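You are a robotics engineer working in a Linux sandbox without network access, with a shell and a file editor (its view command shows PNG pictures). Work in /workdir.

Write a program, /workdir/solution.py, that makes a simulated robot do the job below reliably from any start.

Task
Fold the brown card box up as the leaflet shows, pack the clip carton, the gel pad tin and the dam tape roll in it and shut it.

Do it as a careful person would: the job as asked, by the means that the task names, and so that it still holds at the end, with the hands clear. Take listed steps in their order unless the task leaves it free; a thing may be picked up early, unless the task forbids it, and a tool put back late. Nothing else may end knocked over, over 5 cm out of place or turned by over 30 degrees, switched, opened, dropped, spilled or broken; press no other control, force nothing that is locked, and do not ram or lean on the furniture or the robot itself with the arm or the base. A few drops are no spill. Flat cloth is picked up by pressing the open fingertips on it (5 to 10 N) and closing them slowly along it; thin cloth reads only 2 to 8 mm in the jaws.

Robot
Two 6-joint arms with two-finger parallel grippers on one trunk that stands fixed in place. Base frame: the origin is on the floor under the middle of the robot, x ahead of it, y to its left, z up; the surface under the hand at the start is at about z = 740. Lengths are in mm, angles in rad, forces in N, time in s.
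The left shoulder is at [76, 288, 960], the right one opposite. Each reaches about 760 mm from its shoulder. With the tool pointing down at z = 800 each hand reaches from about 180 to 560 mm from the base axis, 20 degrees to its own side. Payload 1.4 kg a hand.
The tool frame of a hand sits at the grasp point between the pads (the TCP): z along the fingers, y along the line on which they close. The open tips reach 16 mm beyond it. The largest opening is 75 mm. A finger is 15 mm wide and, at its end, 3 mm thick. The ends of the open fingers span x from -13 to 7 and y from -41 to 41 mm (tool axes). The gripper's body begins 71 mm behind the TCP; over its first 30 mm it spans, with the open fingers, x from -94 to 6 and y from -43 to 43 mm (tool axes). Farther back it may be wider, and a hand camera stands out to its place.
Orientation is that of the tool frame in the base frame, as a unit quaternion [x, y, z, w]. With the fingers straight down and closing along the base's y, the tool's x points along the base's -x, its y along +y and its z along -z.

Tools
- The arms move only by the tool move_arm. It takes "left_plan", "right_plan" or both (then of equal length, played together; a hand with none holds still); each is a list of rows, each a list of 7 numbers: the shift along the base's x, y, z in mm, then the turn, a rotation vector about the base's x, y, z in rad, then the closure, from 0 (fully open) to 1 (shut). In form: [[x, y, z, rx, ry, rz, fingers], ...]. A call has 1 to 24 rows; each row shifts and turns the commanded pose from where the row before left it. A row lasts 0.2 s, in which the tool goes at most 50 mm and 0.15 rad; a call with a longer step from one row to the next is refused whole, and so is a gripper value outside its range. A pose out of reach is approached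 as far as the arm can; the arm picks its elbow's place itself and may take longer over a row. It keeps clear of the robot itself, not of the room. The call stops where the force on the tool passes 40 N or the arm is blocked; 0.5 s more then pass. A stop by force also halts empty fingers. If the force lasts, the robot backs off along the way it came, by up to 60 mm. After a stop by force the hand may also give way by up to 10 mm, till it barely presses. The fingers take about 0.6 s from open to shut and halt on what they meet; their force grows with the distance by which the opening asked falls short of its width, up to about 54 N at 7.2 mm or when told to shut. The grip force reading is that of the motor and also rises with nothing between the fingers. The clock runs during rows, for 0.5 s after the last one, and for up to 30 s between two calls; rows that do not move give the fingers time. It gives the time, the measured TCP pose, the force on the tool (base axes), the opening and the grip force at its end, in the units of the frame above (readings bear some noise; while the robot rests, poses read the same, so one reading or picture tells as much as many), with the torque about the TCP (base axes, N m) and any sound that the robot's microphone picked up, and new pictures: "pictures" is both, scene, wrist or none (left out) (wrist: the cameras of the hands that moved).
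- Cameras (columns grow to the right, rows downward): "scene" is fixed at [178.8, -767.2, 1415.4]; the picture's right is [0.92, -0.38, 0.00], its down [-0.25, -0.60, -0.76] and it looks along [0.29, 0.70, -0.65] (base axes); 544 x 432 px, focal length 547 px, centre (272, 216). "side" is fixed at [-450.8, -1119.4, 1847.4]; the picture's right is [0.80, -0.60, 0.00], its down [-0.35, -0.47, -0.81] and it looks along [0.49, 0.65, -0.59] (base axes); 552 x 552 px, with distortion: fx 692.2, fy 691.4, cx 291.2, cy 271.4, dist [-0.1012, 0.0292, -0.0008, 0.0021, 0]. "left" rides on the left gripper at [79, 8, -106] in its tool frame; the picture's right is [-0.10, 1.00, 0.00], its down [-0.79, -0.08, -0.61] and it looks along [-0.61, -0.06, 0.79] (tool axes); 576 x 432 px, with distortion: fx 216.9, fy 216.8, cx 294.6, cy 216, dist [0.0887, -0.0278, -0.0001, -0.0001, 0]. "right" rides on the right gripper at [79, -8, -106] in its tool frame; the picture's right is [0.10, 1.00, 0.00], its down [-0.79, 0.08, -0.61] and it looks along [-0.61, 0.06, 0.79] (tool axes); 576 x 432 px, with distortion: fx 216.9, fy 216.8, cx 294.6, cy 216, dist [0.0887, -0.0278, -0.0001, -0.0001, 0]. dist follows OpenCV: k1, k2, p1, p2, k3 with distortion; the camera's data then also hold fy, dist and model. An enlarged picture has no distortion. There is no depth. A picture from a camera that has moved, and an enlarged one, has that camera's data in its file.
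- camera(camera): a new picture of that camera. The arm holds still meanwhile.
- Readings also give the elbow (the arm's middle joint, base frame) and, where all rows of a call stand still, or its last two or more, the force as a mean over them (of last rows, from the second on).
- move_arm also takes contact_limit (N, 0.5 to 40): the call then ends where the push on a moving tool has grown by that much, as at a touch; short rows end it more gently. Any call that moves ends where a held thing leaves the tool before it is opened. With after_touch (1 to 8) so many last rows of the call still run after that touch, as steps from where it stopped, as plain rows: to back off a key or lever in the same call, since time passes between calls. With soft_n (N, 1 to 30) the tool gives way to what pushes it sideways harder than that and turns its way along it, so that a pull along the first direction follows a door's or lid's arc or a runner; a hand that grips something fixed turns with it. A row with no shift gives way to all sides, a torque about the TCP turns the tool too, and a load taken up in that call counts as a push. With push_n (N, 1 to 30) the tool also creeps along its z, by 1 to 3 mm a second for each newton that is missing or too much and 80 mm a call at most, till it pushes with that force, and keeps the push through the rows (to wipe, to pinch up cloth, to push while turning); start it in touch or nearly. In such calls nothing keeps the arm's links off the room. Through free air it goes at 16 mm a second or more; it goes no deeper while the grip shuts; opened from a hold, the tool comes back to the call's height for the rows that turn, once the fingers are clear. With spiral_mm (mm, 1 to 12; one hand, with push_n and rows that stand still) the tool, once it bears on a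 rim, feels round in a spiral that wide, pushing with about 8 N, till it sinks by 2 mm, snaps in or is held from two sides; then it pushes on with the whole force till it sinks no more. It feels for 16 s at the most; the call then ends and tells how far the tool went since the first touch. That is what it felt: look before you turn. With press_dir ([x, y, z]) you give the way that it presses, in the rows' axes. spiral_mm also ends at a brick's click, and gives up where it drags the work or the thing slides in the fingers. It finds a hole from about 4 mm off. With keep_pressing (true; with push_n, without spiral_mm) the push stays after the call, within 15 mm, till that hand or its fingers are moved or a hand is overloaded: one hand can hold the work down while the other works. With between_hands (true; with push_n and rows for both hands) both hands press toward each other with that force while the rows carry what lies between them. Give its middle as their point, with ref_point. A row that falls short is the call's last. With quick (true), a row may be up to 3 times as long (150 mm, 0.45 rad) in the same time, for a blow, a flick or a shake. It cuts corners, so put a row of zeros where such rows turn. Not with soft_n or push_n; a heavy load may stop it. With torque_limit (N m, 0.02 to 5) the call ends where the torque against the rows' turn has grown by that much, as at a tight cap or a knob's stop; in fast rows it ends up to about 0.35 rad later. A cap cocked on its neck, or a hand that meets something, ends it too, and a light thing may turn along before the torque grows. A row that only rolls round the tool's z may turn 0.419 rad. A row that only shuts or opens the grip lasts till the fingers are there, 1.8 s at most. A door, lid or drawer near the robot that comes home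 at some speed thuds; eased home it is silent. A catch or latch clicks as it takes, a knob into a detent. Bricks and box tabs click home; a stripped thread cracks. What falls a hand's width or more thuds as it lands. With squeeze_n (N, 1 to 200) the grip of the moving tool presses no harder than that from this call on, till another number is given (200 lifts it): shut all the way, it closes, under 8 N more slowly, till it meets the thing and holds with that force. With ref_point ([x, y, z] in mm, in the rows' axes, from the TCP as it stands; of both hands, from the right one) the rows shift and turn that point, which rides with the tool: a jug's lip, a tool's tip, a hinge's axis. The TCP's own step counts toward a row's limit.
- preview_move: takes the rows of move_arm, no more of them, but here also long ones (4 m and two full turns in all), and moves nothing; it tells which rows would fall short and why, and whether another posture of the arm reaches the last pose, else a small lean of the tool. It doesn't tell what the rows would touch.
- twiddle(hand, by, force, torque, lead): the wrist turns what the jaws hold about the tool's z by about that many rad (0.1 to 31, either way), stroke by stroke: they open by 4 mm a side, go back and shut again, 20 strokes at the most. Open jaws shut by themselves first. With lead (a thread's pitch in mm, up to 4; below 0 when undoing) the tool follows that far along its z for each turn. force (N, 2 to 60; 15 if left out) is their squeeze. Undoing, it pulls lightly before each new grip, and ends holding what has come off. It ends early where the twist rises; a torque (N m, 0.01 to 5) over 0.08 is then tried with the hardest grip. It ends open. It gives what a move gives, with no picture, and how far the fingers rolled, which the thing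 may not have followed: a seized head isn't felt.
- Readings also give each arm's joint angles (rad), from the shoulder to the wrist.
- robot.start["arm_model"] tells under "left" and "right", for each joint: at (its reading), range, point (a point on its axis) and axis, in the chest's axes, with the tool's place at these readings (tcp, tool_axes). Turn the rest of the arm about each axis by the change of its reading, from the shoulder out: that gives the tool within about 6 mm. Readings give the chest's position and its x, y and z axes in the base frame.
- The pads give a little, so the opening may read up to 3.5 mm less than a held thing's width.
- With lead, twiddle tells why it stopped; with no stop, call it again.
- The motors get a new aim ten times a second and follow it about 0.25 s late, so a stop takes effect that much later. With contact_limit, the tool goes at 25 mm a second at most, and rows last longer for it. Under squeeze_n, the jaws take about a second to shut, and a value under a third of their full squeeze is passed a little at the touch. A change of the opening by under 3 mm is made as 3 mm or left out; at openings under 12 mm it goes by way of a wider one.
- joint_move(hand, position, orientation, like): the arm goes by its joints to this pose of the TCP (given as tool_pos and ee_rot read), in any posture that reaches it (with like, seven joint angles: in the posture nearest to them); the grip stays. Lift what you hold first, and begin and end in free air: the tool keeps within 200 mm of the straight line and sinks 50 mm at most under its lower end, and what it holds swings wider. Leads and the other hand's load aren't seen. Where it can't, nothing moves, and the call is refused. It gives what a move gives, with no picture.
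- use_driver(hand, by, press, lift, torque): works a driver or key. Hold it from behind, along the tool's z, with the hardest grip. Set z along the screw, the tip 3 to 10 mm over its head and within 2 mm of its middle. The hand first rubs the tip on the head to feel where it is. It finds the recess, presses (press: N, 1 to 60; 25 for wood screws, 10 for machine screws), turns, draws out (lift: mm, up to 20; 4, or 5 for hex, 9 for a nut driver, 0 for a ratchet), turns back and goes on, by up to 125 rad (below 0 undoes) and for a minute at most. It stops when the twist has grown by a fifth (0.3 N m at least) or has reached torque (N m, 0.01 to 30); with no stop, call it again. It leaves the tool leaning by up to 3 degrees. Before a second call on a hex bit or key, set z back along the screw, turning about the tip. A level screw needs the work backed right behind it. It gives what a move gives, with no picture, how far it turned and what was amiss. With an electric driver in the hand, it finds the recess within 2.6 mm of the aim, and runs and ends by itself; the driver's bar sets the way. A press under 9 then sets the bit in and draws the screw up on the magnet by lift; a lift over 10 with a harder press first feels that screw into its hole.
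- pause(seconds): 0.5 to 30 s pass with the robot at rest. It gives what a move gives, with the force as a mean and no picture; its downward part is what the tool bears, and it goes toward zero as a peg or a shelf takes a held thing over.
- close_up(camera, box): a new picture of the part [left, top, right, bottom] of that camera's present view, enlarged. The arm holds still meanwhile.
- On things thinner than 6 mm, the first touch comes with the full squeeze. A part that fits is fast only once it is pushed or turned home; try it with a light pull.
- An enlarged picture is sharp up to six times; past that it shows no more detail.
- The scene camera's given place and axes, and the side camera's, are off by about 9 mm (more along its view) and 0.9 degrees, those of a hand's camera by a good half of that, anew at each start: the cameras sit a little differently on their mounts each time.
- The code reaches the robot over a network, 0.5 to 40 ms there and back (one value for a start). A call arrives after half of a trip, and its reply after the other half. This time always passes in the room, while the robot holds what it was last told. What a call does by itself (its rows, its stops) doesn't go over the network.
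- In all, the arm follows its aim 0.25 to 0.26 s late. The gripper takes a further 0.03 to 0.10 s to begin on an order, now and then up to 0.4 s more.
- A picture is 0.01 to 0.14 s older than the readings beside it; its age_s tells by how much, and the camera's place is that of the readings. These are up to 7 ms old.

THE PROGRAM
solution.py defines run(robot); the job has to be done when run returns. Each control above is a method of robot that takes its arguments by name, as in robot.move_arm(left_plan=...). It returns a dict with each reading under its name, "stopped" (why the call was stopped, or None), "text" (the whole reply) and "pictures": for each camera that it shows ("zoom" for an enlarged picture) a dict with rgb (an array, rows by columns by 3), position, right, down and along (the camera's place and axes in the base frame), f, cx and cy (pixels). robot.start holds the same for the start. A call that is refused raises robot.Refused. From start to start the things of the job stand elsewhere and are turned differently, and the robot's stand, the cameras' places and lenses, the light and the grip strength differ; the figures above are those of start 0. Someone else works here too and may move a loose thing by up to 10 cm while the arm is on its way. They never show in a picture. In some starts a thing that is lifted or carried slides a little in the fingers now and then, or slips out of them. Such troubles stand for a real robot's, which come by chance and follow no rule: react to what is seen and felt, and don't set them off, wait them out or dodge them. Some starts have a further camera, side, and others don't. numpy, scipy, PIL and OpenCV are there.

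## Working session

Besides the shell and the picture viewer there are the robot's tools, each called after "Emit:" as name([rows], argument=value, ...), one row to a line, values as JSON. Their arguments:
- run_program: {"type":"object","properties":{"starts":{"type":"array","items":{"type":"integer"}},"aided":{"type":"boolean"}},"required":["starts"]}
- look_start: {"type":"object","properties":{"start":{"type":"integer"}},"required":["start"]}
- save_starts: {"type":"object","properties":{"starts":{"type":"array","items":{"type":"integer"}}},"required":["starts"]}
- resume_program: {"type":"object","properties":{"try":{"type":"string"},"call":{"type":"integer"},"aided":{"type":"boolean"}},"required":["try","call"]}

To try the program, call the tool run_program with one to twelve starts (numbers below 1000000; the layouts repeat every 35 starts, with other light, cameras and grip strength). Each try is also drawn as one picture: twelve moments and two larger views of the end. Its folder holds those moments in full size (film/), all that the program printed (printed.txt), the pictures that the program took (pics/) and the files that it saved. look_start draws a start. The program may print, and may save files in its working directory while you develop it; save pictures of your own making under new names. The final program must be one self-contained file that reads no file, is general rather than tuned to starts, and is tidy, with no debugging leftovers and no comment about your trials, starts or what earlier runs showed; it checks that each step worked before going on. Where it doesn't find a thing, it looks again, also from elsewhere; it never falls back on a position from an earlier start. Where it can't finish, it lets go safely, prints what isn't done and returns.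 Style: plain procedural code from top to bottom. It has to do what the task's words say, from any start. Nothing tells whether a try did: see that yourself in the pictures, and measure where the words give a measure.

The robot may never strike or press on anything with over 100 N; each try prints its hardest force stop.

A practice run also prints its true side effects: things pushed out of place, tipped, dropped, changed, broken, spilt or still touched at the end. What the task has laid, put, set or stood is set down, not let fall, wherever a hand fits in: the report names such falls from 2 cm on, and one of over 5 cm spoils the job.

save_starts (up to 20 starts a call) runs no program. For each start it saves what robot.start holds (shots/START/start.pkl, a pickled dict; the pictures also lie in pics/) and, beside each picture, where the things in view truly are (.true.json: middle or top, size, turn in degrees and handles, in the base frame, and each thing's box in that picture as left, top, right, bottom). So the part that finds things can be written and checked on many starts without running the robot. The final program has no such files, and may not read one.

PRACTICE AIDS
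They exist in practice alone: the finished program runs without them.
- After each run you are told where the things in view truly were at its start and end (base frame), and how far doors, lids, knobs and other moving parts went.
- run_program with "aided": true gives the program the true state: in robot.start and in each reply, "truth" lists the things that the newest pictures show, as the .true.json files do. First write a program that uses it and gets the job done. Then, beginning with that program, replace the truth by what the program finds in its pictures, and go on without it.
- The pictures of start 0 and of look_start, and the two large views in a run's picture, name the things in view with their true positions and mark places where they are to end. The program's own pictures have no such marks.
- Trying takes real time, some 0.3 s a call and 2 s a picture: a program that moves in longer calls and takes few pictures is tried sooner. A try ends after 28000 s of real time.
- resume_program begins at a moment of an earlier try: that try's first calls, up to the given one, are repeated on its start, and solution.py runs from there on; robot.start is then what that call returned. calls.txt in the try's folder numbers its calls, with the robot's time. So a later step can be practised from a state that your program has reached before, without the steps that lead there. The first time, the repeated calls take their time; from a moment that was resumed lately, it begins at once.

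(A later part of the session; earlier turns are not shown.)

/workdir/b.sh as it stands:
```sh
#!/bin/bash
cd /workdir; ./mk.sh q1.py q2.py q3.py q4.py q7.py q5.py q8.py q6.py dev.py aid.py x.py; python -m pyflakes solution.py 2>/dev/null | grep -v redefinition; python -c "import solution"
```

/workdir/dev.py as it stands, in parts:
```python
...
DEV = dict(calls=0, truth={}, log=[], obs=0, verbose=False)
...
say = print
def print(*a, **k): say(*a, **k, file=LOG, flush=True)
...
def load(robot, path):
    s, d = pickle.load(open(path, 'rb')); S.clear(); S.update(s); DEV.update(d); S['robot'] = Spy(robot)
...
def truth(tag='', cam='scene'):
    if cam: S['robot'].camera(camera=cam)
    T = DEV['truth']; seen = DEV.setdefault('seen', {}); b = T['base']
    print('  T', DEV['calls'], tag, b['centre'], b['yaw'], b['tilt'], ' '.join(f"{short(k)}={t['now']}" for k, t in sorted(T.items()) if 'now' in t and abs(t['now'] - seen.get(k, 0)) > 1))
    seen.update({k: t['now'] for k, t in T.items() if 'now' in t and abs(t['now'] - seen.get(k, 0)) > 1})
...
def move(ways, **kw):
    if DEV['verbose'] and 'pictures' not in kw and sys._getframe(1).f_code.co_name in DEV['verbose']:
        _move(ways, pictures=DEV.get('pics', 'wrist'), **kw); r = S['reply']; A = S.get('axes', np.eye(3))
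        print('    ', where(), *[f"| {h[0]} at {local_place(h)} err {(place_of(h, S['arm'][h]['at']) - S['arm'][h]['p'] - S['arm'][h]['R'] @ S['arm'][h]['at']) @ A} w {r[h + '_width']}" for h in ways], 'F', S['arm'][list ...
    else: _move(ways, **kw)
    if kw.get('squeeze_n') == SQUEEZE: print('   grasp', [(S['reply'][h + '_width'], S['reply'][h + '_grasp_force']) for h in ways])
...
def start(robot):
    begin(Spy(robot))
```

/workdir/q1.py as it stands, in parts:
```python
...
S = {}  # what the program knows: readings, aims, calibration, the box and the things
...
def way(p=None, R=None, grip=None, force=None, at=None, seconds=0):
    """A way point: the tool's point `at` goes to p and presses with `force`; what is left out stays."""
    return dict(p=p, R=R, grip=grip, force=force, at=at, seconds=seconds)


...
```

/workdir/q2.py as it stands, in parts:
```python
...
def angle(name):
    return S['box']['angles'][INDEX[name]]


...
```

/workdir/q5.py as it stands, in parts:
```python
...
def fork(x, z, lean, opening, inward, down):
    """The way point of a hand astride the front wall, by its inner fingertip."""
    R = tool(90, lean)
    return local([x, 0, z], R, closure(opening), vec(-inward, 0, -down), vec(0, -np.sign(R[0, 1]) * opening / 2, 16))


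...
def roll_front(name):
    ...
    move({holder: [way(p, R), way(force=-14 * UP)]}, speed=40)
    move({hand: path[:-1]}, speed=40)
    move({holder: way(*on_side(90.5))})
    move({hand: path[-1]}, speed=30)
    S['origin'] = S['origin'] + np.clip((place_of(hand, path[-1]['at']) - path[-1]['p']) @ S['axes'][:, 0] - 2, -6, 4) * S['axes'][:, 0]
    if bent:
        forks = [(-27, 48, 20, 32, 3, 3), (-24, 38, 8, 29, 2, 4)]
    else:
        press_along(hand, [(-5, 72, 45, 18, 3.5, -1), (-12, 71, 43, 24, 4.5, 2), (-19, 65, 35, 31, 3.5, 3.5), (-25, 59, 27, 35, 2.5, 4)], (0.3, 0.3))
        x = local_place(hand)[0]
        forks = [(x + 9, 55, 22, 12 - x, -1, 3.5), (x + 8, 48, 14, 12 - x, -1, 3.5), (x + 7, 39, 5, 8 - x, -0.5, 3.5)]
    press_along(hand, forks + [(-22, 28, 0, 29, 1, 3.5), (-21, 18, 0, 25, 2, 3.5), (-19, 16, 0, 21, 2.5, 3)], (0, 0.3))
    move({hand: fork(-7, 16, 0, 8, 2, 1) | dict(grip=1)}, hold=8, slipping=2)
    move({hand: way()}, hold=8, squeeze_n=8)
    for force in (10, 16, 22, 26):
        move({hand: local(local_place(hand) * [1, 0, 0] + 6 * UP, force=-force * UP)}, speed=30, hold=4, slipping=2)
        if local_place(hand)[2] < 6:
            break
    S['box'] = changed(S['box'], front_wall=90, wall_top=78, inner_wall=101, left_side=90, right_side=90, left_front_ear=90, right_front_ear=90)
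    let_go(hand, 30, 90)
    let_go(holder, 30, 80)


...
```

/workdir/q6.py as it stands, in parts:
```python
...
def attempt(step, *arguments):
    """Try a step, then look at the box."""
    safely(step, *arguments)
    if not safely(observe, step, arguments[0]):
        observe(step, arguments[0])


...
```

```bash
cd /workdir; cut -c1-190 runs/076_start12/log.txt
```

```text
> 236 roll_front front wall t 680
     roll_front:1241 | l at [-97.9 -91.5  44.6] err [-1.9 -1.4  0.3] w 1.9 F [0. 0. 1.] gap 215  T 241  [356.0, -2.0, 761.0] 0.0 6 bw=1.9 ls=80.0 lid=1.7 rfe=85.2
     roll_front:1242 | r at [94.  -3.   4.3] err [-0.  -3.  -1.7] w 0.0 F [0. 0. 0.] gap 194  T 242  [356.0, -3.0, 761.0] 0.0 6 
     roll_front:1244 | l at [-94.3 -88.6  24.7] err [-1.3  1.5 -1.1] w 1.9 F [  0.   0. -14.] gap 186  T 243  [361.0, -3.0, 743.0] 0.0 1 bw=0.4 fw=7.1 iw=3.1 ls=82.4 lid=0.1 wt=3.6
     roll_front:1245 | r at [19.1 -1.1 55.8] err [ 0.1 -1.1 -0.2] w 0.0 F [-2. -0.  0.] gap 112  T 244  [362.0, -1.0, 741.0] 1.0 0 fw=73.9 ls=81.3 rfe=86.7 rs=83.0
     roll_front:1246 | l at [-95.7 -83.3  24.7] err [-2.7  3.  -1.3] w 1.9 F [  0.   0. -14.] gap 105  T 245  [362.0, -1.0, 741.0] 1.0 0 ls=89.6
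     roll_front:1247 | r at [ 0.9  2.7 57.3] err [0.9 2.7 2.3] w 0.0 F [-3.5 -0.   0. ] gap 93  T 246  [362.0, 0.0, 741.0] 2.0 0 fw=90.6 iw=2.0 rfe=90.8
     press_along:1218 | r at [-11.9   3.9  83.7] err [-6.9  3.9 11.7] w 17.6 F [-3.5 -0.   1. ] gap 86  T 247  [363.0, 2.0, 741.0] 2.0 0 iw=9.7 lfe=96.4 rfe=93.1 wt=12.0
     press_along:1218 | r at [-8.4  3.6 71. ] err [ 3.6  3.6 -0. ] w 24.3 F [-2.4  0.  -5.5] gap 92  T 248  [363.0, 2.0, 741.0] 2.0 0 iw=11.0 wt=15.3
     press_along:1218 | r at [-17.9   3.6  63. ] err [ 1.1  3.6 -2. ] w 30.8 F [-2.5 -0.  -7. ] gap 88  T 249  [363.0, 2.0, 741.0] 2.0 0 lfe=99.8 rfe=94.9 wt=42.8
     press_along:1218 | r at [-22.7   3.5  55.9] err [ 2.3  3.5 -3.1] w 34.0 F [-1.9 -0.  -6.9] gap 85  T 250  [363.0, 2.0, 741.0] 2.0 0 rfe=98.5 rs=84.5 wt=65.2
     press_along:1218 | r at [-17.6   3.3  57.8] err [-3.9  3.3  2.8] w 34.3 F [ 1.   0.  -3.5] gap 85  T 251  [363.0, 2.0, 741.0] 2.0 0 fw=87.3 iw=8.6 lfe=90.7 rfe=92.9
     press_along:1218 | r at [-19.6   3.4  54.5] err [-5.   3.4  6.5] w 34.0 F [ 1.   0.  -4.3] gap 67  T 252  [363.0, 2.0, 741.0] 2.0 0 fw=88.4 rfe=95.0 rs=85.6 wt=71.6
     press_along:1218 | r at [-20.8   3.2  43. ] err [-5.2  3.2  4. ] w 31.3 F [ 0.5  0.  -6.3] gap 44  T 253  [363.0, 2.0, 741.0] 2.0 0 fw=89.8 iw=12.0 rfe=92.2 rs=90.3 wt=97.4
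     press_along:1218 | r at [-27.1   2.8  27.3] err [-5.1  2.8 -0.7] w 28.6 F [-1.  -0.  -7.5] gap 22  T 254  [363.0, 2.0, 741.0] 2.0 0 iw=38.7
     press_along:1218 | r at [-23.6   1.9  14.8] err [-2.6  1.9 -3.2] w 23.8 F [-2.  -0.  -7.3] gap 21  T 255  [363.0, 2.0, 741.0] 2.0 0 iw=58.5 rfe=90.6
     press_along:1218 | r at [-21.5   1.9  14.7] err [-2.5  1.9 -1.3] w 22.7 F [-2.5  0.  -5.8] gap 21  T 256  [363.0, 2.0, 741.0] 2.0 0 iw=60.7
     roll_front:1256 | r at [-7.9  3.1 16.9] err [-0.9  3.1  0.9] w 8.4 F [-2. -0. -1.] gap 30  T 257  [363.0, 2.0, 742.0] 2.0 0 iw=109.3 lfe=89.6 rs=88.4 wt=70.9
     roll_front:1257 | r at [-7.9  3.  16.9] err [-0.9  3.   0.9] w 9.2 F [-2. -0. -1.] gap 30  T 258  [363.0, 2.0, 741.0] 2.0 0 
   SOUND 259 roll_front:1259 heard: click, click
     roll_front:1259 | r at [-6.2  2.3  0.7] err [ 1.6  2.3 -5.3] w 9.5 F [  0.   0. -10.] gap 34  T 259  [363.0, 1.0, 741.0] 1.0 0 iw=97.4 wt=83.1
  seen #20 0.84 365 3 1.1 fw=89 wt=82 iw=98 rs=89 rfe=90 ls=91 lfe=90 | err 0.7 1.1 -0.1 
  T 265  [363.0, 1.0, 741.0] 1.0 0 
> 265 press_tabs wall top t 736
     press_tabs:1272 | r at [-3.4 -0.8 50.5] err [ 0.1 -0.8  0.5] w 0.0 F [0. 0. 0.] gap 258  T 272  [363.0, 1.0, 741.0] 1.0 0 
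     press_tabs:1274 | r at [-3.5 -1.  50. ] err [-0. -1. -0.] w 0.0 F [ 0.  0. -8.] gap 258  T 273  [363.0, 1.0, 741.0] 1.0 0 
     press_tabs:1274 | r at [-3.8 -1.4 49. ] err [-0.3 -1.4 -1. ] w 0.0 F [  0.   0. -15.] gap 258  T 274  [363.0, 1.0, 741.0] 1.0 0 iw=91.4 wt=87.7
     press_tabs:1274 | r at [-3.9 -1.6 48.6] err [-0.4 -1.6 -1.4] w 0.0 F [  0.   0. -22.] gap 257  T 275  [363.0, 1.0, 742.0] 1.0 0 iw=89.1 wt=90.1
  seen #21 0.84 365 2 1.0 wt=90 iw=90 | err 0.6 0.7 -0.2 
  T 280  [362.0, 1.0, 742.0] 1.0 0 
```

```bash
cd /workdir && sed -i 's/(-5, 72, 45, 18, 3.5, -1), (-12, 71, 43, 24, 4.5, 2)/(-5, 71, 45, 18, 3.5, 0.3), (-12, 70, 43, 24, 4.5, 3)/' q5.py && cat >> dev.py <<'E'
def autoload(robot):
    import glob
    st = os.getcwd().split('_start')[-1]; t = robot.start['clock']
    for d in sorted(glob.glob(f'/workdir/runs/*_start{st}'), reverse=True):
        if not os.path.exists(d + '/log.txt'): continue
        for l in open(d + '/log.txt'):
            w = l.split()
            if l.startswith('> ') and abs(int(w[-1]) - t) < 1:
                path = f'{d}/ck_{w[1]}.pkl'
                if abs(pickle.load(open(path, 'rb'))[0]['reply']['clock'] - t) < 0.06: load(robot, path); print('loaded', path); return
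    raise SystemExit('no checkpoint')
E
cat > x.py <<'E'
def run(robot):
    autoload(robot); DEV['verbose']=['press_along','roll_front']; DEV['pics']='none'
    attempt(roll_front,'front wall'); truth()
    if angle('front wall')>80: attempt(press_tabs,'wall top'); truth()
    say('locked',S['locked'],S['clicks'])
E
./b.sh
```

```text
(no output)
```

Emit:
resume_program(try="073_start4", call=256, aided=true)

```text
start 4: the program crashed; ended at 733 s after 0 calls; force stops 0; side effects: none; picture: runs/077_start4/film.png
truly, at the start (base frame, mm): brown card box middle [457.0, 44.0, 741.0], turned -97.0 degrees; clip carton middle [474.0, -180.0, 750.0], turned 127.0 degrees; brown card box inside top [459.0, 44.0, 743.0], turned -97.0 degrees; gel pad tin middle [388.0, -222.0, 749.0], turned 89.0 degrees; dam tape roll middle [564.0, 239.0, 749.0], turned 42.0 degrees; brown card box inner wall middle [309.0, 62.0, 741.0], turned to -0.0 degrees (shut 90.0, open 0.0); brown card box wall top middle [337.0, 59.0, 741.0], turned to -0.0 degrees (shut 90.0, open 0.0); brown card box front wall middle [364.0, 56.0, 741.0], turned to -0.0 degrees (shut 90.0, open 0.0); brown card box left front ear middle [377.0, 166.0, 741.0], turned to -0.0 degrees (shut 90.0, open 0.0); brown card box left side middle [471.0, 155.0, 741.0], turned to 0.0 degrees (shut 90.0, open 0.0); brown card box right front ear middle [350.0, -54.0, 741.0], turned to -0.0 degrees (shut 90.0, open 0.0); brown card box right side middle [444.0, -66.0, 741.0], turned to 0.0 degrees (shut 90.0, open 0.0); brown card box back wall middle [551.0, 33.0, 741.0], turned to -0.0 degrees (shut 90.0, open 0.0); brown card box left back ear middle [563.0, 143.0, 741.0], turned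 to 0.0 degrees (shut 90.0, open 0.0); brown card box right back ear middle [537.0, -77.0, 741.0], turned to 0.0 degrees (shut 90.0, open 0.0); brown card box lid middle [638.0, 22.0, 741.0], turned to -0.0 degrees (shut 90.0, open 0.0)
truly, at the end (base frame, mm): brown card box middle [419.0, -9.0, 742.0], turned 0.0 degrees; clip carton middle [415.0, -414.0, 750.0], turned 135.0 degrees; brown card box inside top [419.0, -7.0, 743.0], turned 0.0 degrees; gel pad tin middle [517.0, -416.0, 749.0], turned 89.0 degrees; dam tape roll middle [457.0, 347.0, 749.0], turned 42.0 degrees; brown card box lid flap middle [417.0, 258.0, 742.0], turned to 0.7 degrees (shut 90.0, open 0.0); brown card box inner wall middle [420.0, -158.0, 742.0], turned to 0.3 degrees (shut 90.0, open 0.0); brown card box wall top middle [420.0, -130.0, 742.0], turned to -0.3 degrees (shut 90.0, open 0.0); brown card box lid middle [418.0, 174.0, 742.0], turned to -0.0 degrees (shut 90.0, open 0.0); brown card box left front ear middle [358.0, -75.0, 771.0], turned to 90.3 degrees (shut 90.0, open 0.0); brown card box left lid wing middle [317.0, 176.0, 742.0], turned to 0.2 degrees (shut 90.0, open 0.0); brown card box front wall middle [420.0, -102.0, 742.0], turned to 0.5 degrees (shut 90.0, open 0.0); brown card box right front ear middle [481.0, -74.0, 770.0], turned to 90.0 degrees (shut 90.0, open 0.0); brown card box right lid wing middle [518.0, 177.0, 742.0], turned to 0.4 degrees (shut 90.0, open 0.0); brown card box back wall middle [418.0, 85.0, 742.0], turned to 0.0 degrees (shut 90.0, open 0.0); brown card box left side middle [328.0, -9.0, 766.0], turned to 80.1 degrees (shut 90.0, open 0.0)
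truly, parts that move: brown card box inner wall turns from 90 (shut) to 0 (open) degrees: -0 at the start, -0 to 1.1 on the way, 0.3 at the end; brown card box wall top turns from 90 (shut) to 0 (open) degrees: -0 at the start, -0.4 to 0.4 on the way, -0.3 at the end; brown card box front wall turns from 90 (shut) to 0 (open) degrees: -0 at the start, -2 to 3.3 on the way, 0.5 at the end; brown card box left front ear turns from 90 (shut) to 0 (open) degrees: -0 at the start, -1.9 to 152.9 on the way, 90.3 at the end; brown card box left side turns from 90 (shut) to 0 (open) degrees: 0 at the start, 0 to 135.3 on the way, 80.1 at the end; brown card box right front ear turns from 90 (shut) to 0 (open) degrees: -0 at the start, -7.8 to 151 on the way, 90 at the end; brown card box right side turns from 90 (shut) to 0 (open) degrees: 0 at the start, -0.1 to 138.3 on the way, 81.5 at the end; brown card box back wall turns from 90 (shut) to 0 (open) degrees: -0 at the start, -12.4 to 0.7 on the way, 0 at the end
no checkpoint
```

Emit:
resume_program(try="074_start12", call=291, aided=true)

```text
start 12: the program crashed; ended at 810 s after 0 calls; force stops 0; side effects: none; picture: runs/078_start12/film.png
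truly, at the start (base frame, mm): brown card box middle [316.0, -39.0, 741.0], turned -86.0 degrees; clip carton middle [433.0, -305.0, 750.0], turned 31.0 degrees; brown card box inside top [318.0, -39.0, 743.0], turned -86.0 degrees; gel pad tin middle [323.0, -341.0, 749.0], turned -97.0 degrees; dam tape roll middle [405.0, 160.0, 749.0], turned -166.0 degrees; brown card box left side middle [308.0, 72.0, 741.0], turned to 0.0 degrees (shut 90.0, open 0.0); brown card box left front ear middle [214.0, 65.0, 741.0], turned to -0.0 degrees (shut 90.0, open 0.0); brown card box front wall middle [223.0, -46.0, 741.0], turned to -0.0 degrees (shut 90.0, open 0.0); brown card box wall top middle [195.0, -48.0, 741.0], turned to -0.0 degrees (shut 90.0, open 0.0); brown card box inner wall middle [168.0, -50.0, 741.0], turned to -0.0 degrees (shut 90.0, open 0.0); brown card box left back ear middle [401.0, 78.0, 741.0], turned to 0.0 degrees (shut 90.0, open 0.0); brown card box back wall middle [410.0, -33.0, 741.0], turned to -0.0 degrees (shut 90.0, open 0.0); brown card box right side middle [324.0, -150.0, 741.0], turned to 0.0 degrees (shut 90.0, open 0.0); brown card box right front ear middle [229.0, -157.0, 741.0], turned to -0.0 degrees (shut 90.0, open 0.0); brown card box left lid wing middle [494.0, 74.0, 741.0], turned to 0.0 degrees (shut 90.0, open 0.0); brown card box right back ear middle [417.0, -143.0, 741.0], turned to 0.0 degrees (shut 90.0, open 0.0)
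truly, at the end (base frame, mm): brown card box middle [362.0, 1.0, 741.0], turned 0.0 degrees; clip carton middle [400.0, -411.0, 750.0], turned 31.0 degrees; brown card box inside top [362.0, 2.0, 743.0], turned 0.0 degrees; gel pad tin middle [296.0, -412.0, 749.0], turned -97.0 degrees; dam tape roll middle [398.0, 353.0, 749.0], turned -167.0 degrees; brown card box wall top middle [362.0, -99.0, 784.0], turned to 32.5 degrees (shut 90.0, open 0.0); brown card box lid flap middle [360.0, 267.0, 742.0], turned to 0.2 degrees (shut 90.0, open 0.0); brown card box inner wall middle [362.0, -76.0, 795.0], turned to 75.1 degrees (shut 90.0, open 0.0); brown card box front wall middle [362.0, -84.0, 761.0], turned to 52.2 degrees (shut 90.0, open 0.0); brown card box left front ear middle [303.0, -66.0, 768.0], turned to 89.6 degrees (shut 90.0, open 0.0); brown card box lid middle [361.0, 183.0, 742.0], turned to -0.1 degrees (shut 90.0, open 0.0); brown card box left lid wing middle [260.0, 185.0, 742.0], turned to 1.3 degrees (shut 90.0, open 0.0); brown card box right front ear middle [421.0, -67.0, 768.0], turned to 85.3 degrees (shut 90.0, open 0.0); brown card box right lid wing middle [461.0, 186.0, 742.0], turned to 0.4 degrees (shut 90.0, open 0.0); brown card box left side middle [273.0, 0.0, 766.0], turned to 85.8 degrees (shut 90.0, open 0.0); brown card box back wall middle [361.0, 94.0, 742.0], turned to 0.1 degrees (shut 90.0, open 0.0)
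truly, parts that move: brown card box left side turns from 90 (shut) to 0 (open) degrees: 0 at the start, 0 to 91.1 on the way, 85.8 at the end; brown card box left front ear turns from 90 (shut) to 0 (open) degrees: -0 at the start, -0 to 90.4 on the way, 89.6 at the end; brown card box front wall turns from 90 (shut) to 0 (open) degrees: -0 at the start, -0.1 to 90.6 on the way, 52.2 at the end; brown card box wall top turns from 90 (shut) to 0 (open) degrees: -0 at the start, -0 to 60 on the way, 32.5 at the end; brown card box inner wall turns from 90 (shut) to 0 (open) degrees: -0 at the start, -0 to 128.2 on the way, 75.1 at the end; brown card box left back ear turns from 90 (shut) to 0 (open) degrees: 0 at the start, 0 to 90 on the way, 90 at the end; brown card box back wall turns from 90 (shut) to 0 (open) degrees: -0 at the start, -0 to 0.2 on the way, 0.1 at the end; brown card box right side turns from 90 (shut) to 0 (open) degrees: 0 at the start, 0 to 87.9 on the way, 86.6 at the end
Traceback (most recent call last):
  File "solution.py", line 1839, in run
    autoload(robot); DEV['verbose']=['press_along','roll_front']; DEV['pics']='none'
    ~~~~~~~~^^^^^^^
  File "solution.py", line 1805, in autoload
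    if l.startswith('> ') and abs(int(w[-1]) - t) < 1:
                                  ~~~^^^^^^^
ValueError: invalid literal for int() with base 10: 'wall'
```

```bash
cd /workdir; cut -c1-190 runs/077_start4/log.txt runs/078_start12/log.txt
```

```text
(no output)
```

```bash
cd /workdir && python - <<'E'
s=open('dev.py').read()
s=s[:s.index('def autoload')]+'''def autoload(robot, *paths):
    paths = [f'/workdir/runs/{p.split()[0]}/ck_{p.split()[1]}.pkl' for p in paths]
    gap = lambda r: abs(r['clock'] - robot.start['clock']) + np.abs(np.subtract(r['left_tool_pos'], robot.start['left_tool_pos'])).sum()
    best = min((gap(pickle.load(open(p, 'rb'))[0]['reply']), p) for p in paths); load(robot, best[1]); print('loaded', best)
'''
open('dev.py','w').write(s)
E
sed -i "s/autoload(robot)/autoload(robot,'073_start4 256','074_start12 291','073_start4 300')/" x.py; ./b.sh; python - <<'E'
import pickle
for p in ('073_start4/ck_256','074_start12/ck_291'): print(pickle.load(open(f'/workdir/runs/{p}.pkl','rb'))[0]['reply']['clock'])
E
sed -n 255,257p runs/073_start4/calls.txt
```

```text
732.7
810.1
255 732.7 s move_arm
256 732.8 s close_up
257 738.7 s move_arm
```

Emit:
resume_program(try="073_start4", call=256, aided=true)

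```text
start 4: the program ran to its end; ended at 826 s after 48 calls; force stops 0; side effects: none; picture: runs/079_start4/film.png
truly, at the start (base frame, mm): brown card box middle [457.0, 44.0, 741.0], turned -97.0 degrees; clip carton middle [474.0, -180.0, 750.0], turned 127.0 degrees; brown card box inside top [459.0, 44.0, 743.0], turned -97.0 degrees; gel pad tin middle [388.0, -222.0, 749.0], turned 89.0 degrees; dam tape roll middle [564.0, 239.0, 749.0], turned 42.0 degrees; brown card box inner wall middle [309.0, 62.0, 741.0], turned to -0.0 degrees (shut 90.0, open 0.0); brown card box wall top middle [337.0, 59.0, 741.0], turned to -0.0 degrees (shut 90.0, open 0.0); brown card box front wall middle [364.0, 56.0, 741.0], turned to -0.0 degrees (shut 90.0, open 0.0); brown card box left front ear middle [377.0, 166.0, 741.0], turned to -0.0 degrees (shut 90.0, open 0.0); brown card box left side middle [471.0, 155.0, 741.0], turned to 0.0 degrees (shut 90.0, open 0.0); brown card box right front ear middle [350.0, -54.0, 741.0], turned to -0.0 degrees (shut 90.0, open 0.0); brown card box right side middle [444.0, -66.0, 741.0], turned to 0.0 degrees (shut 90.0, open 0.0); brown card box back wall middle [551.0, 33.0, 741.0], turned to -0.0 degrees (shut 90.0, open 0.0); brown card box left back ear middle [563.0, 143.0, 741.0], turned to 0.0 degrees (shut 90.0, open 0.0); brown card box right back ear middle [537.0, -77.0, 741.0], turned to 0.0 degrees (shut 90.0, open 0.0); brown card box lid middle [638.0, 22.0, 741.0], turned to -0.0 degrees (shut 90.0, open 0.0)
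truly, at the end (base frame, mm): brown card box middle [423.0, -4.0, 742.0], turned 2.0 degrees; clip carton middle [415.0, -414.0, 750.0], turned 135.0 degrees; brown card box inside top [423.0, -2.0, 743.0], turned 2.0 degrees; gel pad tin middle [517.0, -416.0, 749.0], turned 89.0 degrees; dam tape roll middle [457.0, 347.0, 749.0], turned 42.0 degrees; brown card box lid flap middle [415.0, 262.0, 742.0], turned to 0.6 degrees (shut 90.0, open 0.0); brown card box wall top middle [425.0, -70.0, 791.0], turned to 89.4 degrees (shut 90.0, open 0.0); brown card box left front ear middle [368.0, -72.0, 766.0], turned to 89.6 degrees (shut 90.0, open 0.0); brown card box front wall middle [425.0, -73.0, 766.0], turned to 89.4 degrees (shut 90.0, open 0.0); brown card box lid middle [418.0, 178.0, 742.0], turned to -0.0 degrees (shut 90.0, open 0.0); brown card box inner wall middle [425.0, -66.0, 766.0], turned to 89.8 degrees (shut 90.0, open 0.0); brown card box left lid wing middle [317.0, 178.0, 742.0], turned to 0.2 degrees (shut 90.0, open 0.0); brown card box right front ear middle [483.0, -68.0, 766.0], turned to 89.6 degrees (shut 90.0, open 0.0); brown card box right lid wing middle [518.0, 184.0, 742.0], turned to 0.4 degrees (shut 90.0, open 0.0); brown card box left side middle [337.0, -7.0, 766.0], turned to 90.9 degrees (shut 90.0, open 0.0); brown card box back wall middle [420.0, 90.0, 742.0], turned to 0.0 degrees (shut 90.0, open 0.0)
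truly, parts that move: brown card box inner wall turns from 90 (shut) to 0 (open) degrees: -0 at the start, -0 to 109.6 on the way, 89.8 at the end; brown card box wall top turns from 90 (shut) to 0 (open) degrees: -0 at the start, -0.3 to 99 on the way, 89.4 at the end; brown card box front wall turns from 90 (shut) to 0 (open) degrees: -0 at the start, -0 to 91.5 on the way, 89.4 at the end; brown card box left front ear turns from 90 (shut) to 0 (open) degrees: -0 at the start, -0 to 113.8 on the way, 89.6 at the end; brown card box left side turns from 90 (shut) to 0 (open) degrees: 0 at the start, 0 to 91 on the way, 90.9 at the end; brown card box right front ear turns from 90 (shut) to 0 (open) degrees: -0 at the start, -0 to 99 on the way, 89.6 at the end; brown card box right side turns from 90 (shut) to 0 (open) degrees: 0 at the start, 0 to 91.2 on the way, 89.2 at the end; brown card box back wall turns from 90 (shut) to 0 (open) degrees: -0 at the start, -0 to 2.2 on the way, 0 at the end
locked True 2
```

Emit:
resume_program(try="074_start12", call=291, aided=true)

```text
start 12: the program ran to its end; ended at 866 s after 28 calls; force stops 0; side effects: none; picture: runs/080_start12/film.png
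truly, at the start (base frame, mm): brown card box middle [316.0, -39.0, 741.0], turned -86.0 degrees; clip carton middle [433.0, -305.0, 750.0], turned 31.0 degrees; brown card box inside top [318.0, -39.0, 743.0], turned -86.0 degrees; gel pad tin middle [323.0, -341.0, 749.0], turned -97.0 degrees; dam tape roll middle [405.0, 160.0, 749.0], turned -166.0 degrees; brown card box left side middle [308.0, 72.0, 741.0], turned to 0.0 degrees (shut 90.0, open 0.0); brown card box left front ear middle [214.0, 65.0, 741.0], turned to -0.0 degrees (shut 90.0, open 0.0); brown card box front wall middle [223.0, -46.0, 741.0], turned to -0.0 degrees (shut 90.0, open 0.0); brown card box wall top middle [195.0, -48.0, 741.0], turned to -0.0 degrees (shut 90.0, open 0.0); brown card box inner wall middle [168.0, -50.0, 741.0], turned to -0.0 degrees (shut 90.0, open 0.0); brown card box left back ear middle [401.0, 78.0, 741.0], turned to 0.0 degrees (shut 90.0, open 0.0); brown card box back wall middle [410.0, -33.0, 741.0], turned to -0.0 degrees (shut 90.0, open 0.0); brown card box right side middle [324.0, -150.0, 741.0], turned to 0.0 degrees (shut 90.0, open 0.0); brown card box right front ear middle [229.0, -157.0, 741.0], turned to -0.0 degrees (shut 90.0, open 0.0); brown card box left lid wing middle [494.0, 74.0, 741.0], turned to 0.0 degrees (shut 90.0, open 0.0); brown card box right back ear middle [417.0, -143.0, 741.0], turned to 0.0 degrees (shut 90.0, open 0.0)
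truly, at the end (base frame, mm): brown card box middle [366.0, 2.0, 741.0], turned 1.0 degrees; clip carton middle [400.0, -411.0, 750.0], turned 31.0 degrees; brown card box inside top [366.0, 3.0, 743.0], turned 1.0 degrees; gel pad tin middle [296.0, -412.0, 749.0], turned -97.0 degrees; dam tape roll middle [398.0, 353.0, 749.0], turned -167.0 degrees; brown card box wall top middle [368.0, -98.0, 784.0], turned to 33.0 degrees (shut 90.0, open 0.0); brown card box lid flap middle [360.0, 268.0, 742.0], turned to 0.2 degrees (shut 90.0, open 0.0); brown card box inner wall middle [367.0, -75.0, 795.0], turned to 75.1 degrees (shut 90.0, open 0.0); brown card box front wall middle [367.0, -83.0, 761.0], turned to 52.3 degrees (shut 90.0, open 0.0); brown card box left front ear middle [308.0, -65.0, 768.0], turned to 89.6 degrees (shut 90.0, open 0.0); brown card box lid middle [362.0, 184.0, 742.0], turned to -0.2 degrees (shut 90.0, open 0.0); brown card box left lid wing middle [261.0, 185.0, 742.0], turned to 1.4 degrees (shut 90.0, open 0.0); brown card box right front ear middle [426.0, -65.0, 768.0], turned to 85.3 degrees (shut 90.0, open 0.0); brown card box right lid wing middle [462.0, 189.0, 742.0], turned to 0.4 degrees (shut 90.0, open 0.0); brown card box left side middle [277.0, 0.0, 766.0], turned to 85.8 degrees (shut 90.0, open 0.0); brown card box back wall middle [364.0, 95.0, 742.0], turned to 0.1 degrees (shut 90.0, open 0.0)
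truly, parts that move: brown card box left side turns from 90 (shut) to 0 (open) degrees: 0 at the start, 0 to 91.4 on the way, 85.8 at the end; brown card box left front ear turns from 90 (shut) to 0 (open) degrees: -0 at the start, -0 to 90.7 on the way, 89.6 at the end; brown card box front wall turns from 90 (shut) to 0 (open) degrees: -0 at the start, -0 to 90.6 on the way, 52.3 at the end; brown card box wall top turns from 90 (shut) to 0 (open) degrees: -0 at the start, -0 to 59.2 on the way, 33 at the end; brown card box inner wall turns from 90 (shut) to 0 (open) degrees: -0 at the start, -0 to 121.8 on the way, 75.1 at the end; brown card box left back ear turns from 90 (shut) to 0 (open) degrees: 0 at the start, 0 to 90 on the way, 90 at the end; brown card box back wall turns from 90 (shut) to 0 (open) degrees: -0 at the start, -0.2 to 0.3 on the way, 0.1 at the end; brown card box right side turns from 90 (shut) to 0 (open) degrees: 0 at the start, 0 to 87.9 on the way, 86.6 at the end
locked False 0
```

```bash
cd /workdir; cut -c1-190 runs/079_start4/log.txt runs/080_start12/log.txt | sed 's/^ *//'
```

```text
loaded (np.float64(0.5), '/workdir/runs/073_start4/ck_256.pkl')
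> 256 roll_front front wall t 733
roll_front:1241 | l at [-94.4 -88.5  45.6] err [1.5 1.7 1.3] w 2.2 F [0. 0. 1.] gap 212  T 264  [420.0, -13.0, 762.0] 0.0 7 bw=2.2 lbe=89.8 lfe=90.3 ls=79.4 lid=1.7 rbe=87.6 rfe=90.0 rs
roll_front:1242 | r at [94.5 -1.2  4.5] err [ 0.5 -1.2 -1.5] w 0.0 F [0. 0. 0.] gap 191  T 265  [420.0, -13.0, 762.0] 0.0 7 
roll_front:1244 | l at [-93.7 -90.6  21.5] err [-0.7 -0.5 -4.2] w 2.2 F [  0.   0. -14.] gap 186  T 266  [422.0, -8.0, 742.0] 1.0 0 bw=0.1 fw=7.1 iw=2.9 ls=82.0 lid=-0.1 wt=3.5
roll_front:1245 | r at [21.5 -1.  55.9] err [ 2.5 -1.  -0.1] w 0.0 F [-2.  0.  0.] gap 114  T 267  [423.0, -7.0, 741.0] 2.0 0 fw=70.0
roll_front:1246 | l at [-95.  -85.9  22. ] err [-2.   0.4 -4. ] w 2.2 F [  0.   0. -14.] gap 107  T 268  [423.0, -7.0, 741.0] 2.0 0 ls=90.3
roll_front:1247 | r at [ 0.2  1.7 57.6] err [0.2 1.7 2.6] w 0.0 F [-3.5  0.   0. ] gap 91  T 269  [423.0, -6.0, 741.0] 2.0 0 fw=90.6 iw=1.8
press_along:1218 | r at [-5.6  3.5 74.6] err [-0.6  3.5  3.6] w 17.8 F [-3.5  0.  -0.3] gap 91  T 270  [423.0, -4.0, 741.0] 2.0 0 iw=6.2 lfe=93.4 rfe=91.7 wt=8.7
press_along:1218 | r at [-6.3  3.5 67.4] err [ 5.7  3.5 -2.6] w 23.6 F [-4.3  0.  -4.1] gap 93  T 271  [423.0, -4.0, 741.0] 2.0 0 iw=8.8 lfe=95.9 wt=12.1
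press_along:1218 | r at [-13.8   3.2  65.1] err [5.2 3.2 0.1] w 31.1 F [-5.  -0.  -3.8] gap 90  T 272  [423.0, -4.0, 741.0] 2.0 0 iw=10.5 lfe=110.6 rfe=97.1 wt=28.9
press_along:1218 | r at [-20.2   3.1  59.2] err [4.8 3.1 0.2] w 34.9 F [-5.6 -0.  -4.3] gap 87  T 273  [423.0, -4.0, 741.0] 2.0 0 lfe=113.8 rfe=99.0 wt=52.4
press_along:1218 | r at [-14.9   4.2  60.4] err [-3.8  4.2  5.4] w 32.4 F [ 1.   0.  -3.5] gap 87  T 274  [423.0, -4.0, 741.0] 2.0 0 fw=89.1 iw=8.3 lfe=90.6 rfe=94.9 wt=50.1
press_along:1218 | r at [-15.3   4.1  57.9] err [-3.1  4.1  9.9] w 32.2 F [ 1.  -0.  -5.1] gap 71  T 275  [423.0, -4.0, 741.0] 2.0 0 fw=90.5 rfe=97.5 wt=53.4
press_along:1218 | r at [-18.4   4.2  44.7] err [-5.2  4.2  5.7] w 28.3 F [ 0.5 -0.  -7.5] gap 45  T 276  [423.0, -4.0, 741.0] 2.0 0 iw=9.9 rfe=94.4 rs=91.2 wt=98.0
press_along:1218 | r at [-20.9   3.9  43.5] err [ 1.1  3.9 15.5] w 27.7 F [-1.   0.  -7.5] gap 30  T 277  [423.0, -4.0, 741.0] 2.0 0 iw=12.6
press_along:1218 | r at [-25.4   3.6  12.6] err [-4.4  3.6 -5.4] w 25.4 F [-2.   0.  -7.5] gap 21  T 278  [423.0, -4.0, 741.0] 2.0 0 iw=57.5 rfe=92.0
press_along:1218 | r at [-23.1   3.4  12.1] err [-4.1  3.4 -3.9] w 23.2 F [-2.5  0.  -5.4] gap 22  T 279  [423.0, -4.0, 741.0] 2.0 0 iw=61.0 rfe=90.2 wt=96.9
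roll_front:1256 | r at [-8.7  3.5 14.4] err [-1.7  3.5 -1.6] w 8.6 F [-2.  0. -1.] gap 32  T 280  [423.0, -4.0, 742.0] 2.0 0 iw=109.6 rs=88.3 wt=70.5
roll_front:1257 | r at [-8.3  3.6 14.3] err [-1.3  3.6 -1.7] w 9.2 F [-2.  0. -1.] gap 32  T 281  [423.0, -4.0, 742.0] 2.0 0 
SOUND 282 roll_front:1259 heard: click, click
roll_front:1259 | r at [-7.7  3.4  6.2] err [0.6 3.4 0.2] w 9.5 F [  0.   0. -10.] gap 32  T 282  [423.0, -4.0, 741.0] 2.0 0 iw=99.9 wt=80.5
roll_front:1259 | r at [-6.8  4.2  0.8] err [ 0.9  4.2 -5.2] w 9.4 F [  0.   0. -16.] gap 34  T 283  [423.0, -4.0, 741.0] 2.0 0 
seen #21 0.86 419 2 2.3 fw=89 wt=82 iw=98 rs=89 ls=91 | err 1.0 1.2 0.5 
T 289  [423.0, -4.0, 741.0] 2.0 0 iw=98.7
> 289 press_tabs wall top t 795
seen #22 0.90 419 2 2.3 wt=90 iw=90 | err 1.1 1.1 0.5 
T 304  [423.0, -4.0, 742.0] 2.0 0 fw=89.4 iw=89.8 wt=89.4
loaded (np.float64(0.3000000000000682), '/workdir/runs/074_start12/ck_291.pkl')
> 291 roll_front front wall t 810
roll_front:1244 | l at [-91.6 -86.   26.2] err [1.4 4.2 0.4] w 1.9 F [  0.   0. -14.] gap 126  T 299  [364.0, 0.0, 741.0] 0.0 0 fw=52.1 iw=75.0 llw=1.3 ls=81.1 rfe=85.2 rs=86.4 wt=32.5
roll_front:1245 | r at [-21.3  -6.2  64.3] err [-3.3 -6.2  0.3] w 42.9 F [-3.   0.   0.5] gap 88  T 300  [364.0, 0.0, 744.0] 0.0 2 fw=79.1 ls=82.8 rfe=88.1
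roll_front:1246 | l at [-92.1 -82.5  26.3] err [0.9 3.7 0.3] w 1.9 F [  0.   0. -14.] gap 80  T 301  [364.0, 0.0, 744.0] 0.0 2 ls=91.4
roll_front:1247 | r at [-28.9  -4.1  55.3] err [ 1.1 -4.1 -4.2] w 35.9 F [-4.  0.  0.] gap 75  T 302  [365.0, 1.0, 743.0] 1.0 1 fw=90.5 rfe=91.3
press_along:1218 | r at [-27.3  -3.8  43.5] err [-0.3 -3.8 -4.5] w 32.4 F [-3.  0. -3.] gap 62  T 303  [365.0, 2.0, 741.0] 1.0 0 fw=88.7 iw=82.0 ls=89.9 rfe=89.4 wt=34.7
press_along:1218 | r at [-26.2  -3.9  36.7] err [-2.2 -3.9 -1.3] w 28.6 F [-2.   0.  -2.7] gap 38  T 304  [365.0, 2.0, 741.0] 1.0 0 fw=90.4 iw=91.5 rfe=91.5 wt=37.9
press_along:1218 | r at [-25.   -2.5  27.9] err [-3.  -2.5 -0.1] w 28.6 F [-1.   0.  -1.8] gap 21  T 305  [365.0, 2.0, 741.0] 1.0 0 fw=88.6 iw=100.4 rfe=89.4 wt=41.2
press_along:1218 | r at [-22.4  -2.9  22.4] err [-1.4 -2.9  4.4] w 23.8 F [-2.   0.  -1.7] gap 20  T 306  [365.0, 2.0, 741.0] 1.0 0 fw=90.4 iw=108.0 rfe=91.2 wt=44.3
press_along:1218 | r at [-18.5  -2.8  19.9] err [ 0.5 -2.8  3.9] w 20.5 F [-2.5 -0.  -2.5] gap 21  T 307  [365.0, 2.0, 741.0] 1.0 0 iw=111.7 wt=47.4
roll_front:1256 | r at [-6.  -1.6 19.7] err [ 1.  -1.6  3.7] w 8.1 F [-2.  0. -1.] gap 28  T 308  [365.0, 2.0, 741.0] 1.0 0 iw=121.8 rfe=90.0 rs=87.6 wt=57.5
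roll_front:1257 | r at [-6.  -1.6 19.7] err [ 1.  -1.6  3.7] w 8.1 F [-2.  0. -1.] gap 28  T 309  [365.0, 2.0, 741.0] 1.0 0 
roll_front:1259 | r at [-4.3 -1.5 17.7] err [ 1.6 -1.5 11.7] w 8.1 F [  0.   0. -10.] gap 29  T 310  [365.0, 2.0, 741.0] 1.0 0 
roll_front:1259 | r at [-4.3 -1.3 18. ] err [ 0.  -1.3 12. ] w 8.1 F [  0.   0. -16.] gap 29  T 311  [365.0, 2.0, 741.0] 1.0 0 iw=120.7 wt=58.7
roll_front:1259 | r at [-3.1 -3.4 16.9] err [ 1.2 -3.4 10.9] w 8.1 F [  0.   0. -22.] gap 32  T 312  [365.0, 2.0, 741.0] 1.0 0 
roll_front:1259 | r at [-3.  -3.6 16.8] err [ 0.1 -3.6 10.8] w 8.4 F [  0.   0. -26.] gap 32  T 313  [365.0, 2.0, 741.0] 1.0 0 
seen #23 0.80 369 3 1.1  | err 1.6 0.4 -0.1 rfe:90(85)
T 319  [366.0, 2.0, 741.0] 1.0 0 fw=52.3 iw=75.1 ls=85.8 rfe=85.3 wt=33.0
```

```bash
cd /workdir && python - <<'E'
s=open('q5.py').read()
s=s.replace('''(-21, 18, 0, 25, 2, 3.5), (-19, 16, 0, 21, 2.5, 3)], (0, 0.3))
    move({hand: fork(-7, 16, 0, 8, 2, 1) | dict(grip=1)}, hold=8, slipping=2)
    move({hand: way()}, hold=8, squeeze_n=8)
    for force in (10, 16, 22, 26):
''','''(-21, 22, 0, 24, 2.5, 3)], (0, 0.3))
    move({hand: fork(-7, 22, 0, 8, 2, 1) | dict(grip=1)}, hold=12, slipping=2, squeeze_n=12)
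    for force in (8, 14, 19, 24, 28):
''')
open('q5.py','w').write(s)
E
sed -i "s/DEV\['verbose'\]=\['press_along','roll_front'\]/DEV['verbose']=['roll_front']/" x.py; ./b.sh
```

```text
(no output)
```

Emit:
resume_program(try="074_start12", call=291, aided=true)

```text
start 12: the program ran to its end; ended at 856 s after 21 calls; force stops 0; side effects: none; picture: runs/081_start12/film.png
truly, at the start (base frame, mm): brown card box middle [316.0, -39.0, 741.0], turned -86.0 degrees; clip carton middle [433.0, -305.0, 750.0], turned 31.0 degrees; brown card box inside top [318.0, -39.0, 743.0], turned -86.0 degrees; gel pad tin middle [323.0, -341.0, 749.0], turned -97.0 degrees; dam tape roll middle [405.0, 160.0, 749.0], turned -166.0 degrees; brown card box left side middle [308.0, 72.0, 741.0], turned to 0.0 degrees (shut 90.0, open 0.0); brown card box left front ear middle [214.0, 65.0, 741.0], turned to -0.0 degrees (shut 90.0, open 0.0); brown card box front wall middle [223.0, -46.0, 741.0], turned to -0.0 degrees (shut 90.0, open 0.0); brown card box wall top middle [195.0, -48.0, 741.0], turned to -0.0 degrees (shut 90.0, open 0.0); brown card box inner wall middle [168.0, -50.0, 741.0], turned to -0.0 degrees (shut 90.0, open 0.0); brown card box left back ear middle [401.0, 78.0, 741.0], turned to 0.0 degrees (shut 90.0, open 0.0); brown card box back wall middle [410.0, -33.0, 741.0], turned to -0.0 degrees (shut 90.0, open 0.0); brown card box right side middle [324.0, -150.0, 741.0], turned to 0.0 degrees (shut 90.0, open 0.0); brown card box right front ear middle [229.0, -157.0, 741.0], turned to -0.0 degrees (shut 90.0, open 0.0); brown card box left lid wing middle [494.0, 74.0, 741.0], turned to 0.0 degrees (shut 90.0,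 open 0.0); brown card box right back ear middle [417.0, -143.0, 741.0], turned to 0.0 degrees (shut 90.0, open 0.0)
truly, at the end (base frame, mm): brown card box middle [362.0, 3.0, 741.0], turned 1.0 degrees; clip carton middle [400.0, -411.0, 750.0], turned 31.0 degrees; brown card box inside top [362.0, 5.0, 743.0], turned 1.0 degrees; gel pad tin middle [296.0, -412.0, 749.0], turned -97.0 degrees; dam tape roll middle [398.0, 353.0, 749.0], turned -167.0 degrees; brown card box wall top middle [364.0, -96.0, 784.0], turned to 33.4 degrees (shut 90.0, open 0.0); brown card box lid flap middle [357.0, 269.0, 742.0], turned to 0.2 degrees (shut 90.0, open 0.0); brown card box inner wall middle [363.0, -73.0, 795.0], turned to 75.1 degrees (shut 90.0, open 0.0); brown card box front wall middle [363.0, -81.0, 761.0], turned to 52.2 degrees (shut 90.0, open 0.0); brown card box left front ear middle [304.0, -64.0, 768.0], turned to 89.6 degrees (shut 90.0, open 0.0); brown card box lid middle [358.0, 186.0, 742.0], turned to -0.2 degrees (shut 90.0, open 0.0); brown card box left lid wing middle [258.0, 187.0, 742.0], turned to 1.3 degrees (shut 90.0, open 0.0); brown card box right front ear middle [422.0, -64.0, 768.0], turned to 85.3 degrees (shut 90.0, open 0.0); brown card box right lid wing middle [458.0, 190.0, 742.0], turned to 0.4 degrees (shut 90.0, open 0.0); brown card box left side middle [273.0, 2.0, 766.0], turned to 85.8 degrees (shut 90.0, open 0.0); brown card box back wall middle [360.0, 97.0, 742.0], turned to 0.2 degrees (shut 90.0, open 0.0)
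truly, parts that move: brown card box left side turns from 90 (shut) to 0 (open) degrees: 0 at the start, 0 to 91.9 on the way, 85.8 at the end; brown card box left front ear turns from 90 (shut) to 0 (open) degrees: -0 at the start, -0 to 90.3 on the way, 89.6 at the end; brown card box front wall turns from 90 (shut) to 0 (open) degrees: -0 at the start, -0 to 90.6 on the way, 52.2 at the end; brown card box wall top turns from 90 (shut) to 0 (open) degrees: -0 at the start, -0 to 60.1 on the way, 33.4 at the end; brown card box inner wall turns from 90 (shut) to 0 (open) degrees: -0 at the start, -0 to 122.2 on the way, 75.1 at the end; brown card box left back ear turns from 90 (shut) to 0 (open) degrees: 0 at the start, 0 to 90 on the way, 90 at the end; brown card box back wall turns from 90 (shut) to 0 (open) degrees: -0 at the start, -0 to 0.4 on the way, 0.2 at the end; brown card box right side turns from 90 (shut) to 0 (open) degrees: 0 at the start, 0 to 87.9 on the way, 86.6 at the end
locked False 0
```

```bash
cd /workdir; cut -c1-190 runs/081_start12/log.txt | sed 's/^ *//' | tail -n +7
```

```text
roll_front:1256 | r at [-7.  -2.  26.2] err [-0.  -2.   4.2] w 9.7 F [-2.  0. -1.] gap 27  T 304  [361.0, 4.0, 741.0] 1.0 0 iw=122.2 ls=90.8 rfe=90.0 rs=87.6 wt=53.7
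roll_front:1258 | r at [-5.6 -2.7  9.8] err [ 1.4 -2.7  3.8] w 9.2 F [ 0.  0. -8.] gap 29  T 305  [361.0, 4.0, 741.0] 1.0 0 iw=120.0 wt=59.4
roll_front:1258 | r at [-4.6 -1.8  5.9] err [ 1.  -1.8 -0.1] w 9.2 F [  0.   0. -14.] gap 31  T 306  [361.0, 4.0, 741.0] 1.0 0 
seen #23 0.78 365 5 1.1  | err 1.9 0.9 0.1 rfe:90(85)
T 312  [362.0, 3.0, 741.0] 1.0 0 fw=52.2 iw=75.1 ls=85.8 rfe=85.3 wt=33.4
```

```bash
cd /workdir && for d in 070_start12 071_start12 072_start12 073_start8 073_start1; do echo $d; grep -A7 "^> .*roll_front" runs/$d/log.txt | grep -v "^     roll" | cut -c1-170 | head -8; done; grep -A8 "roll_front:1051" runs/070_start12/log.txt | cut -c1-200
```

```text
070_start12
> 308 roll_front inner wall
071_start12
072_start12
> 308 roll_front inner wall
   STOP 331 roll_front:1054 stopped in row 6 (right hand): the force on the tool passed its limit at 40 N (the readings are from after the stop); the commanded pose is no
   SOUND 331 roll_front:1054 heard: click, click
Trying again: a move was cut short (stopped in row 6 (right hand): the force on the tool passed its limit at 40 N (the readings are from after the stop); the commanded po
  T 340  [346.0, 6.0, 742.0] 0.0 0 fw=89.5 iw=96.2 lfe=89.6 ls=91.4 rs=88.9 wt=82.9
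> 340 press_tabs wall top
  T 356  [346.0, 6.0, 742.0] 0.0 0 iw=90.1 wt=89.0
CHECKPOINT front call 356 t 865.4 real 136
073_start8
> 281 roll_front front wall t 826
   STOP 300 roll_front:1238 stopped in row 4 (right hand): the held thing left the tool; the commanded pose is now the measured one []
   STOP 301 roll_front:1238 stopped in row 5 (right hand): the held thing left the tool; the commanded pose is now the measured one []
  seen #24 0.81 361 3 0.3 fw=89 wt=78 iw=101 rs=89 ls=90 lfe=90 | err 1.3 -0.5 0.3 
> 312 press_tabs wall top t 888
   SOUND 320 press_tabs:1256 heard: click, click
  seen #25 0.76 361 3 0.3 wt=90 iw=90 | err 0.8 -0.5 0.1 
CHECKPOINT front call 326 t 917.8 real 1185
073_start1
> 351 roll_front front wall t 1002
  seen #30 0.85 358 -0 1.1 fw=89 wt=78 iw=101 rs=89 rfe=90 ls=92 lfe=90 | err 1.0 -0.1 0.3 
> 380 press_tabs wall top t 1062
   SOUND 388 press_tabs:1256 heard: click, click
  seen #31 0.84 358 -1 1.0 wt=90 iw=90 | err 0.6 -0.4 0.2 
CHECKPOINT front call 394 t 1091.6 real 1374
> 394 raise_back back wall t 1092
  seen #32 0.82 358 -1 1.1 b=43 bw=43 | err 1.1 -0.2 0.1 
     roll_front:1051 | r at [-9.1 -0.6 14.4] err [-2.1 -0.6 12.4] w 8.6 F [ -2.   0. -12.] gap 27  T 332  [347.0, 8.0, 742.0] 1.0 0 
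  T 339  [361.0, -5.0, 741.0] 3.0 0 iw=102.8 wt=76.1
> 339 press_tabs wall top
   SOUND 346 press_tabs:1064 heard: click, click
  T 354  [361.0, -5.0, 742.0] 3.0 0 iw=89.6 wt=89.5
CHECKPOINT front call 354 t 867.1 real 139
> 354 raise_back back wall
  T 368  [360.0, 12.0, 787.0] 3.0 42 bw=41.6 lbe=89.1 rbe=88.7
> 368 hold_front [ 440. -150.    5.]
```

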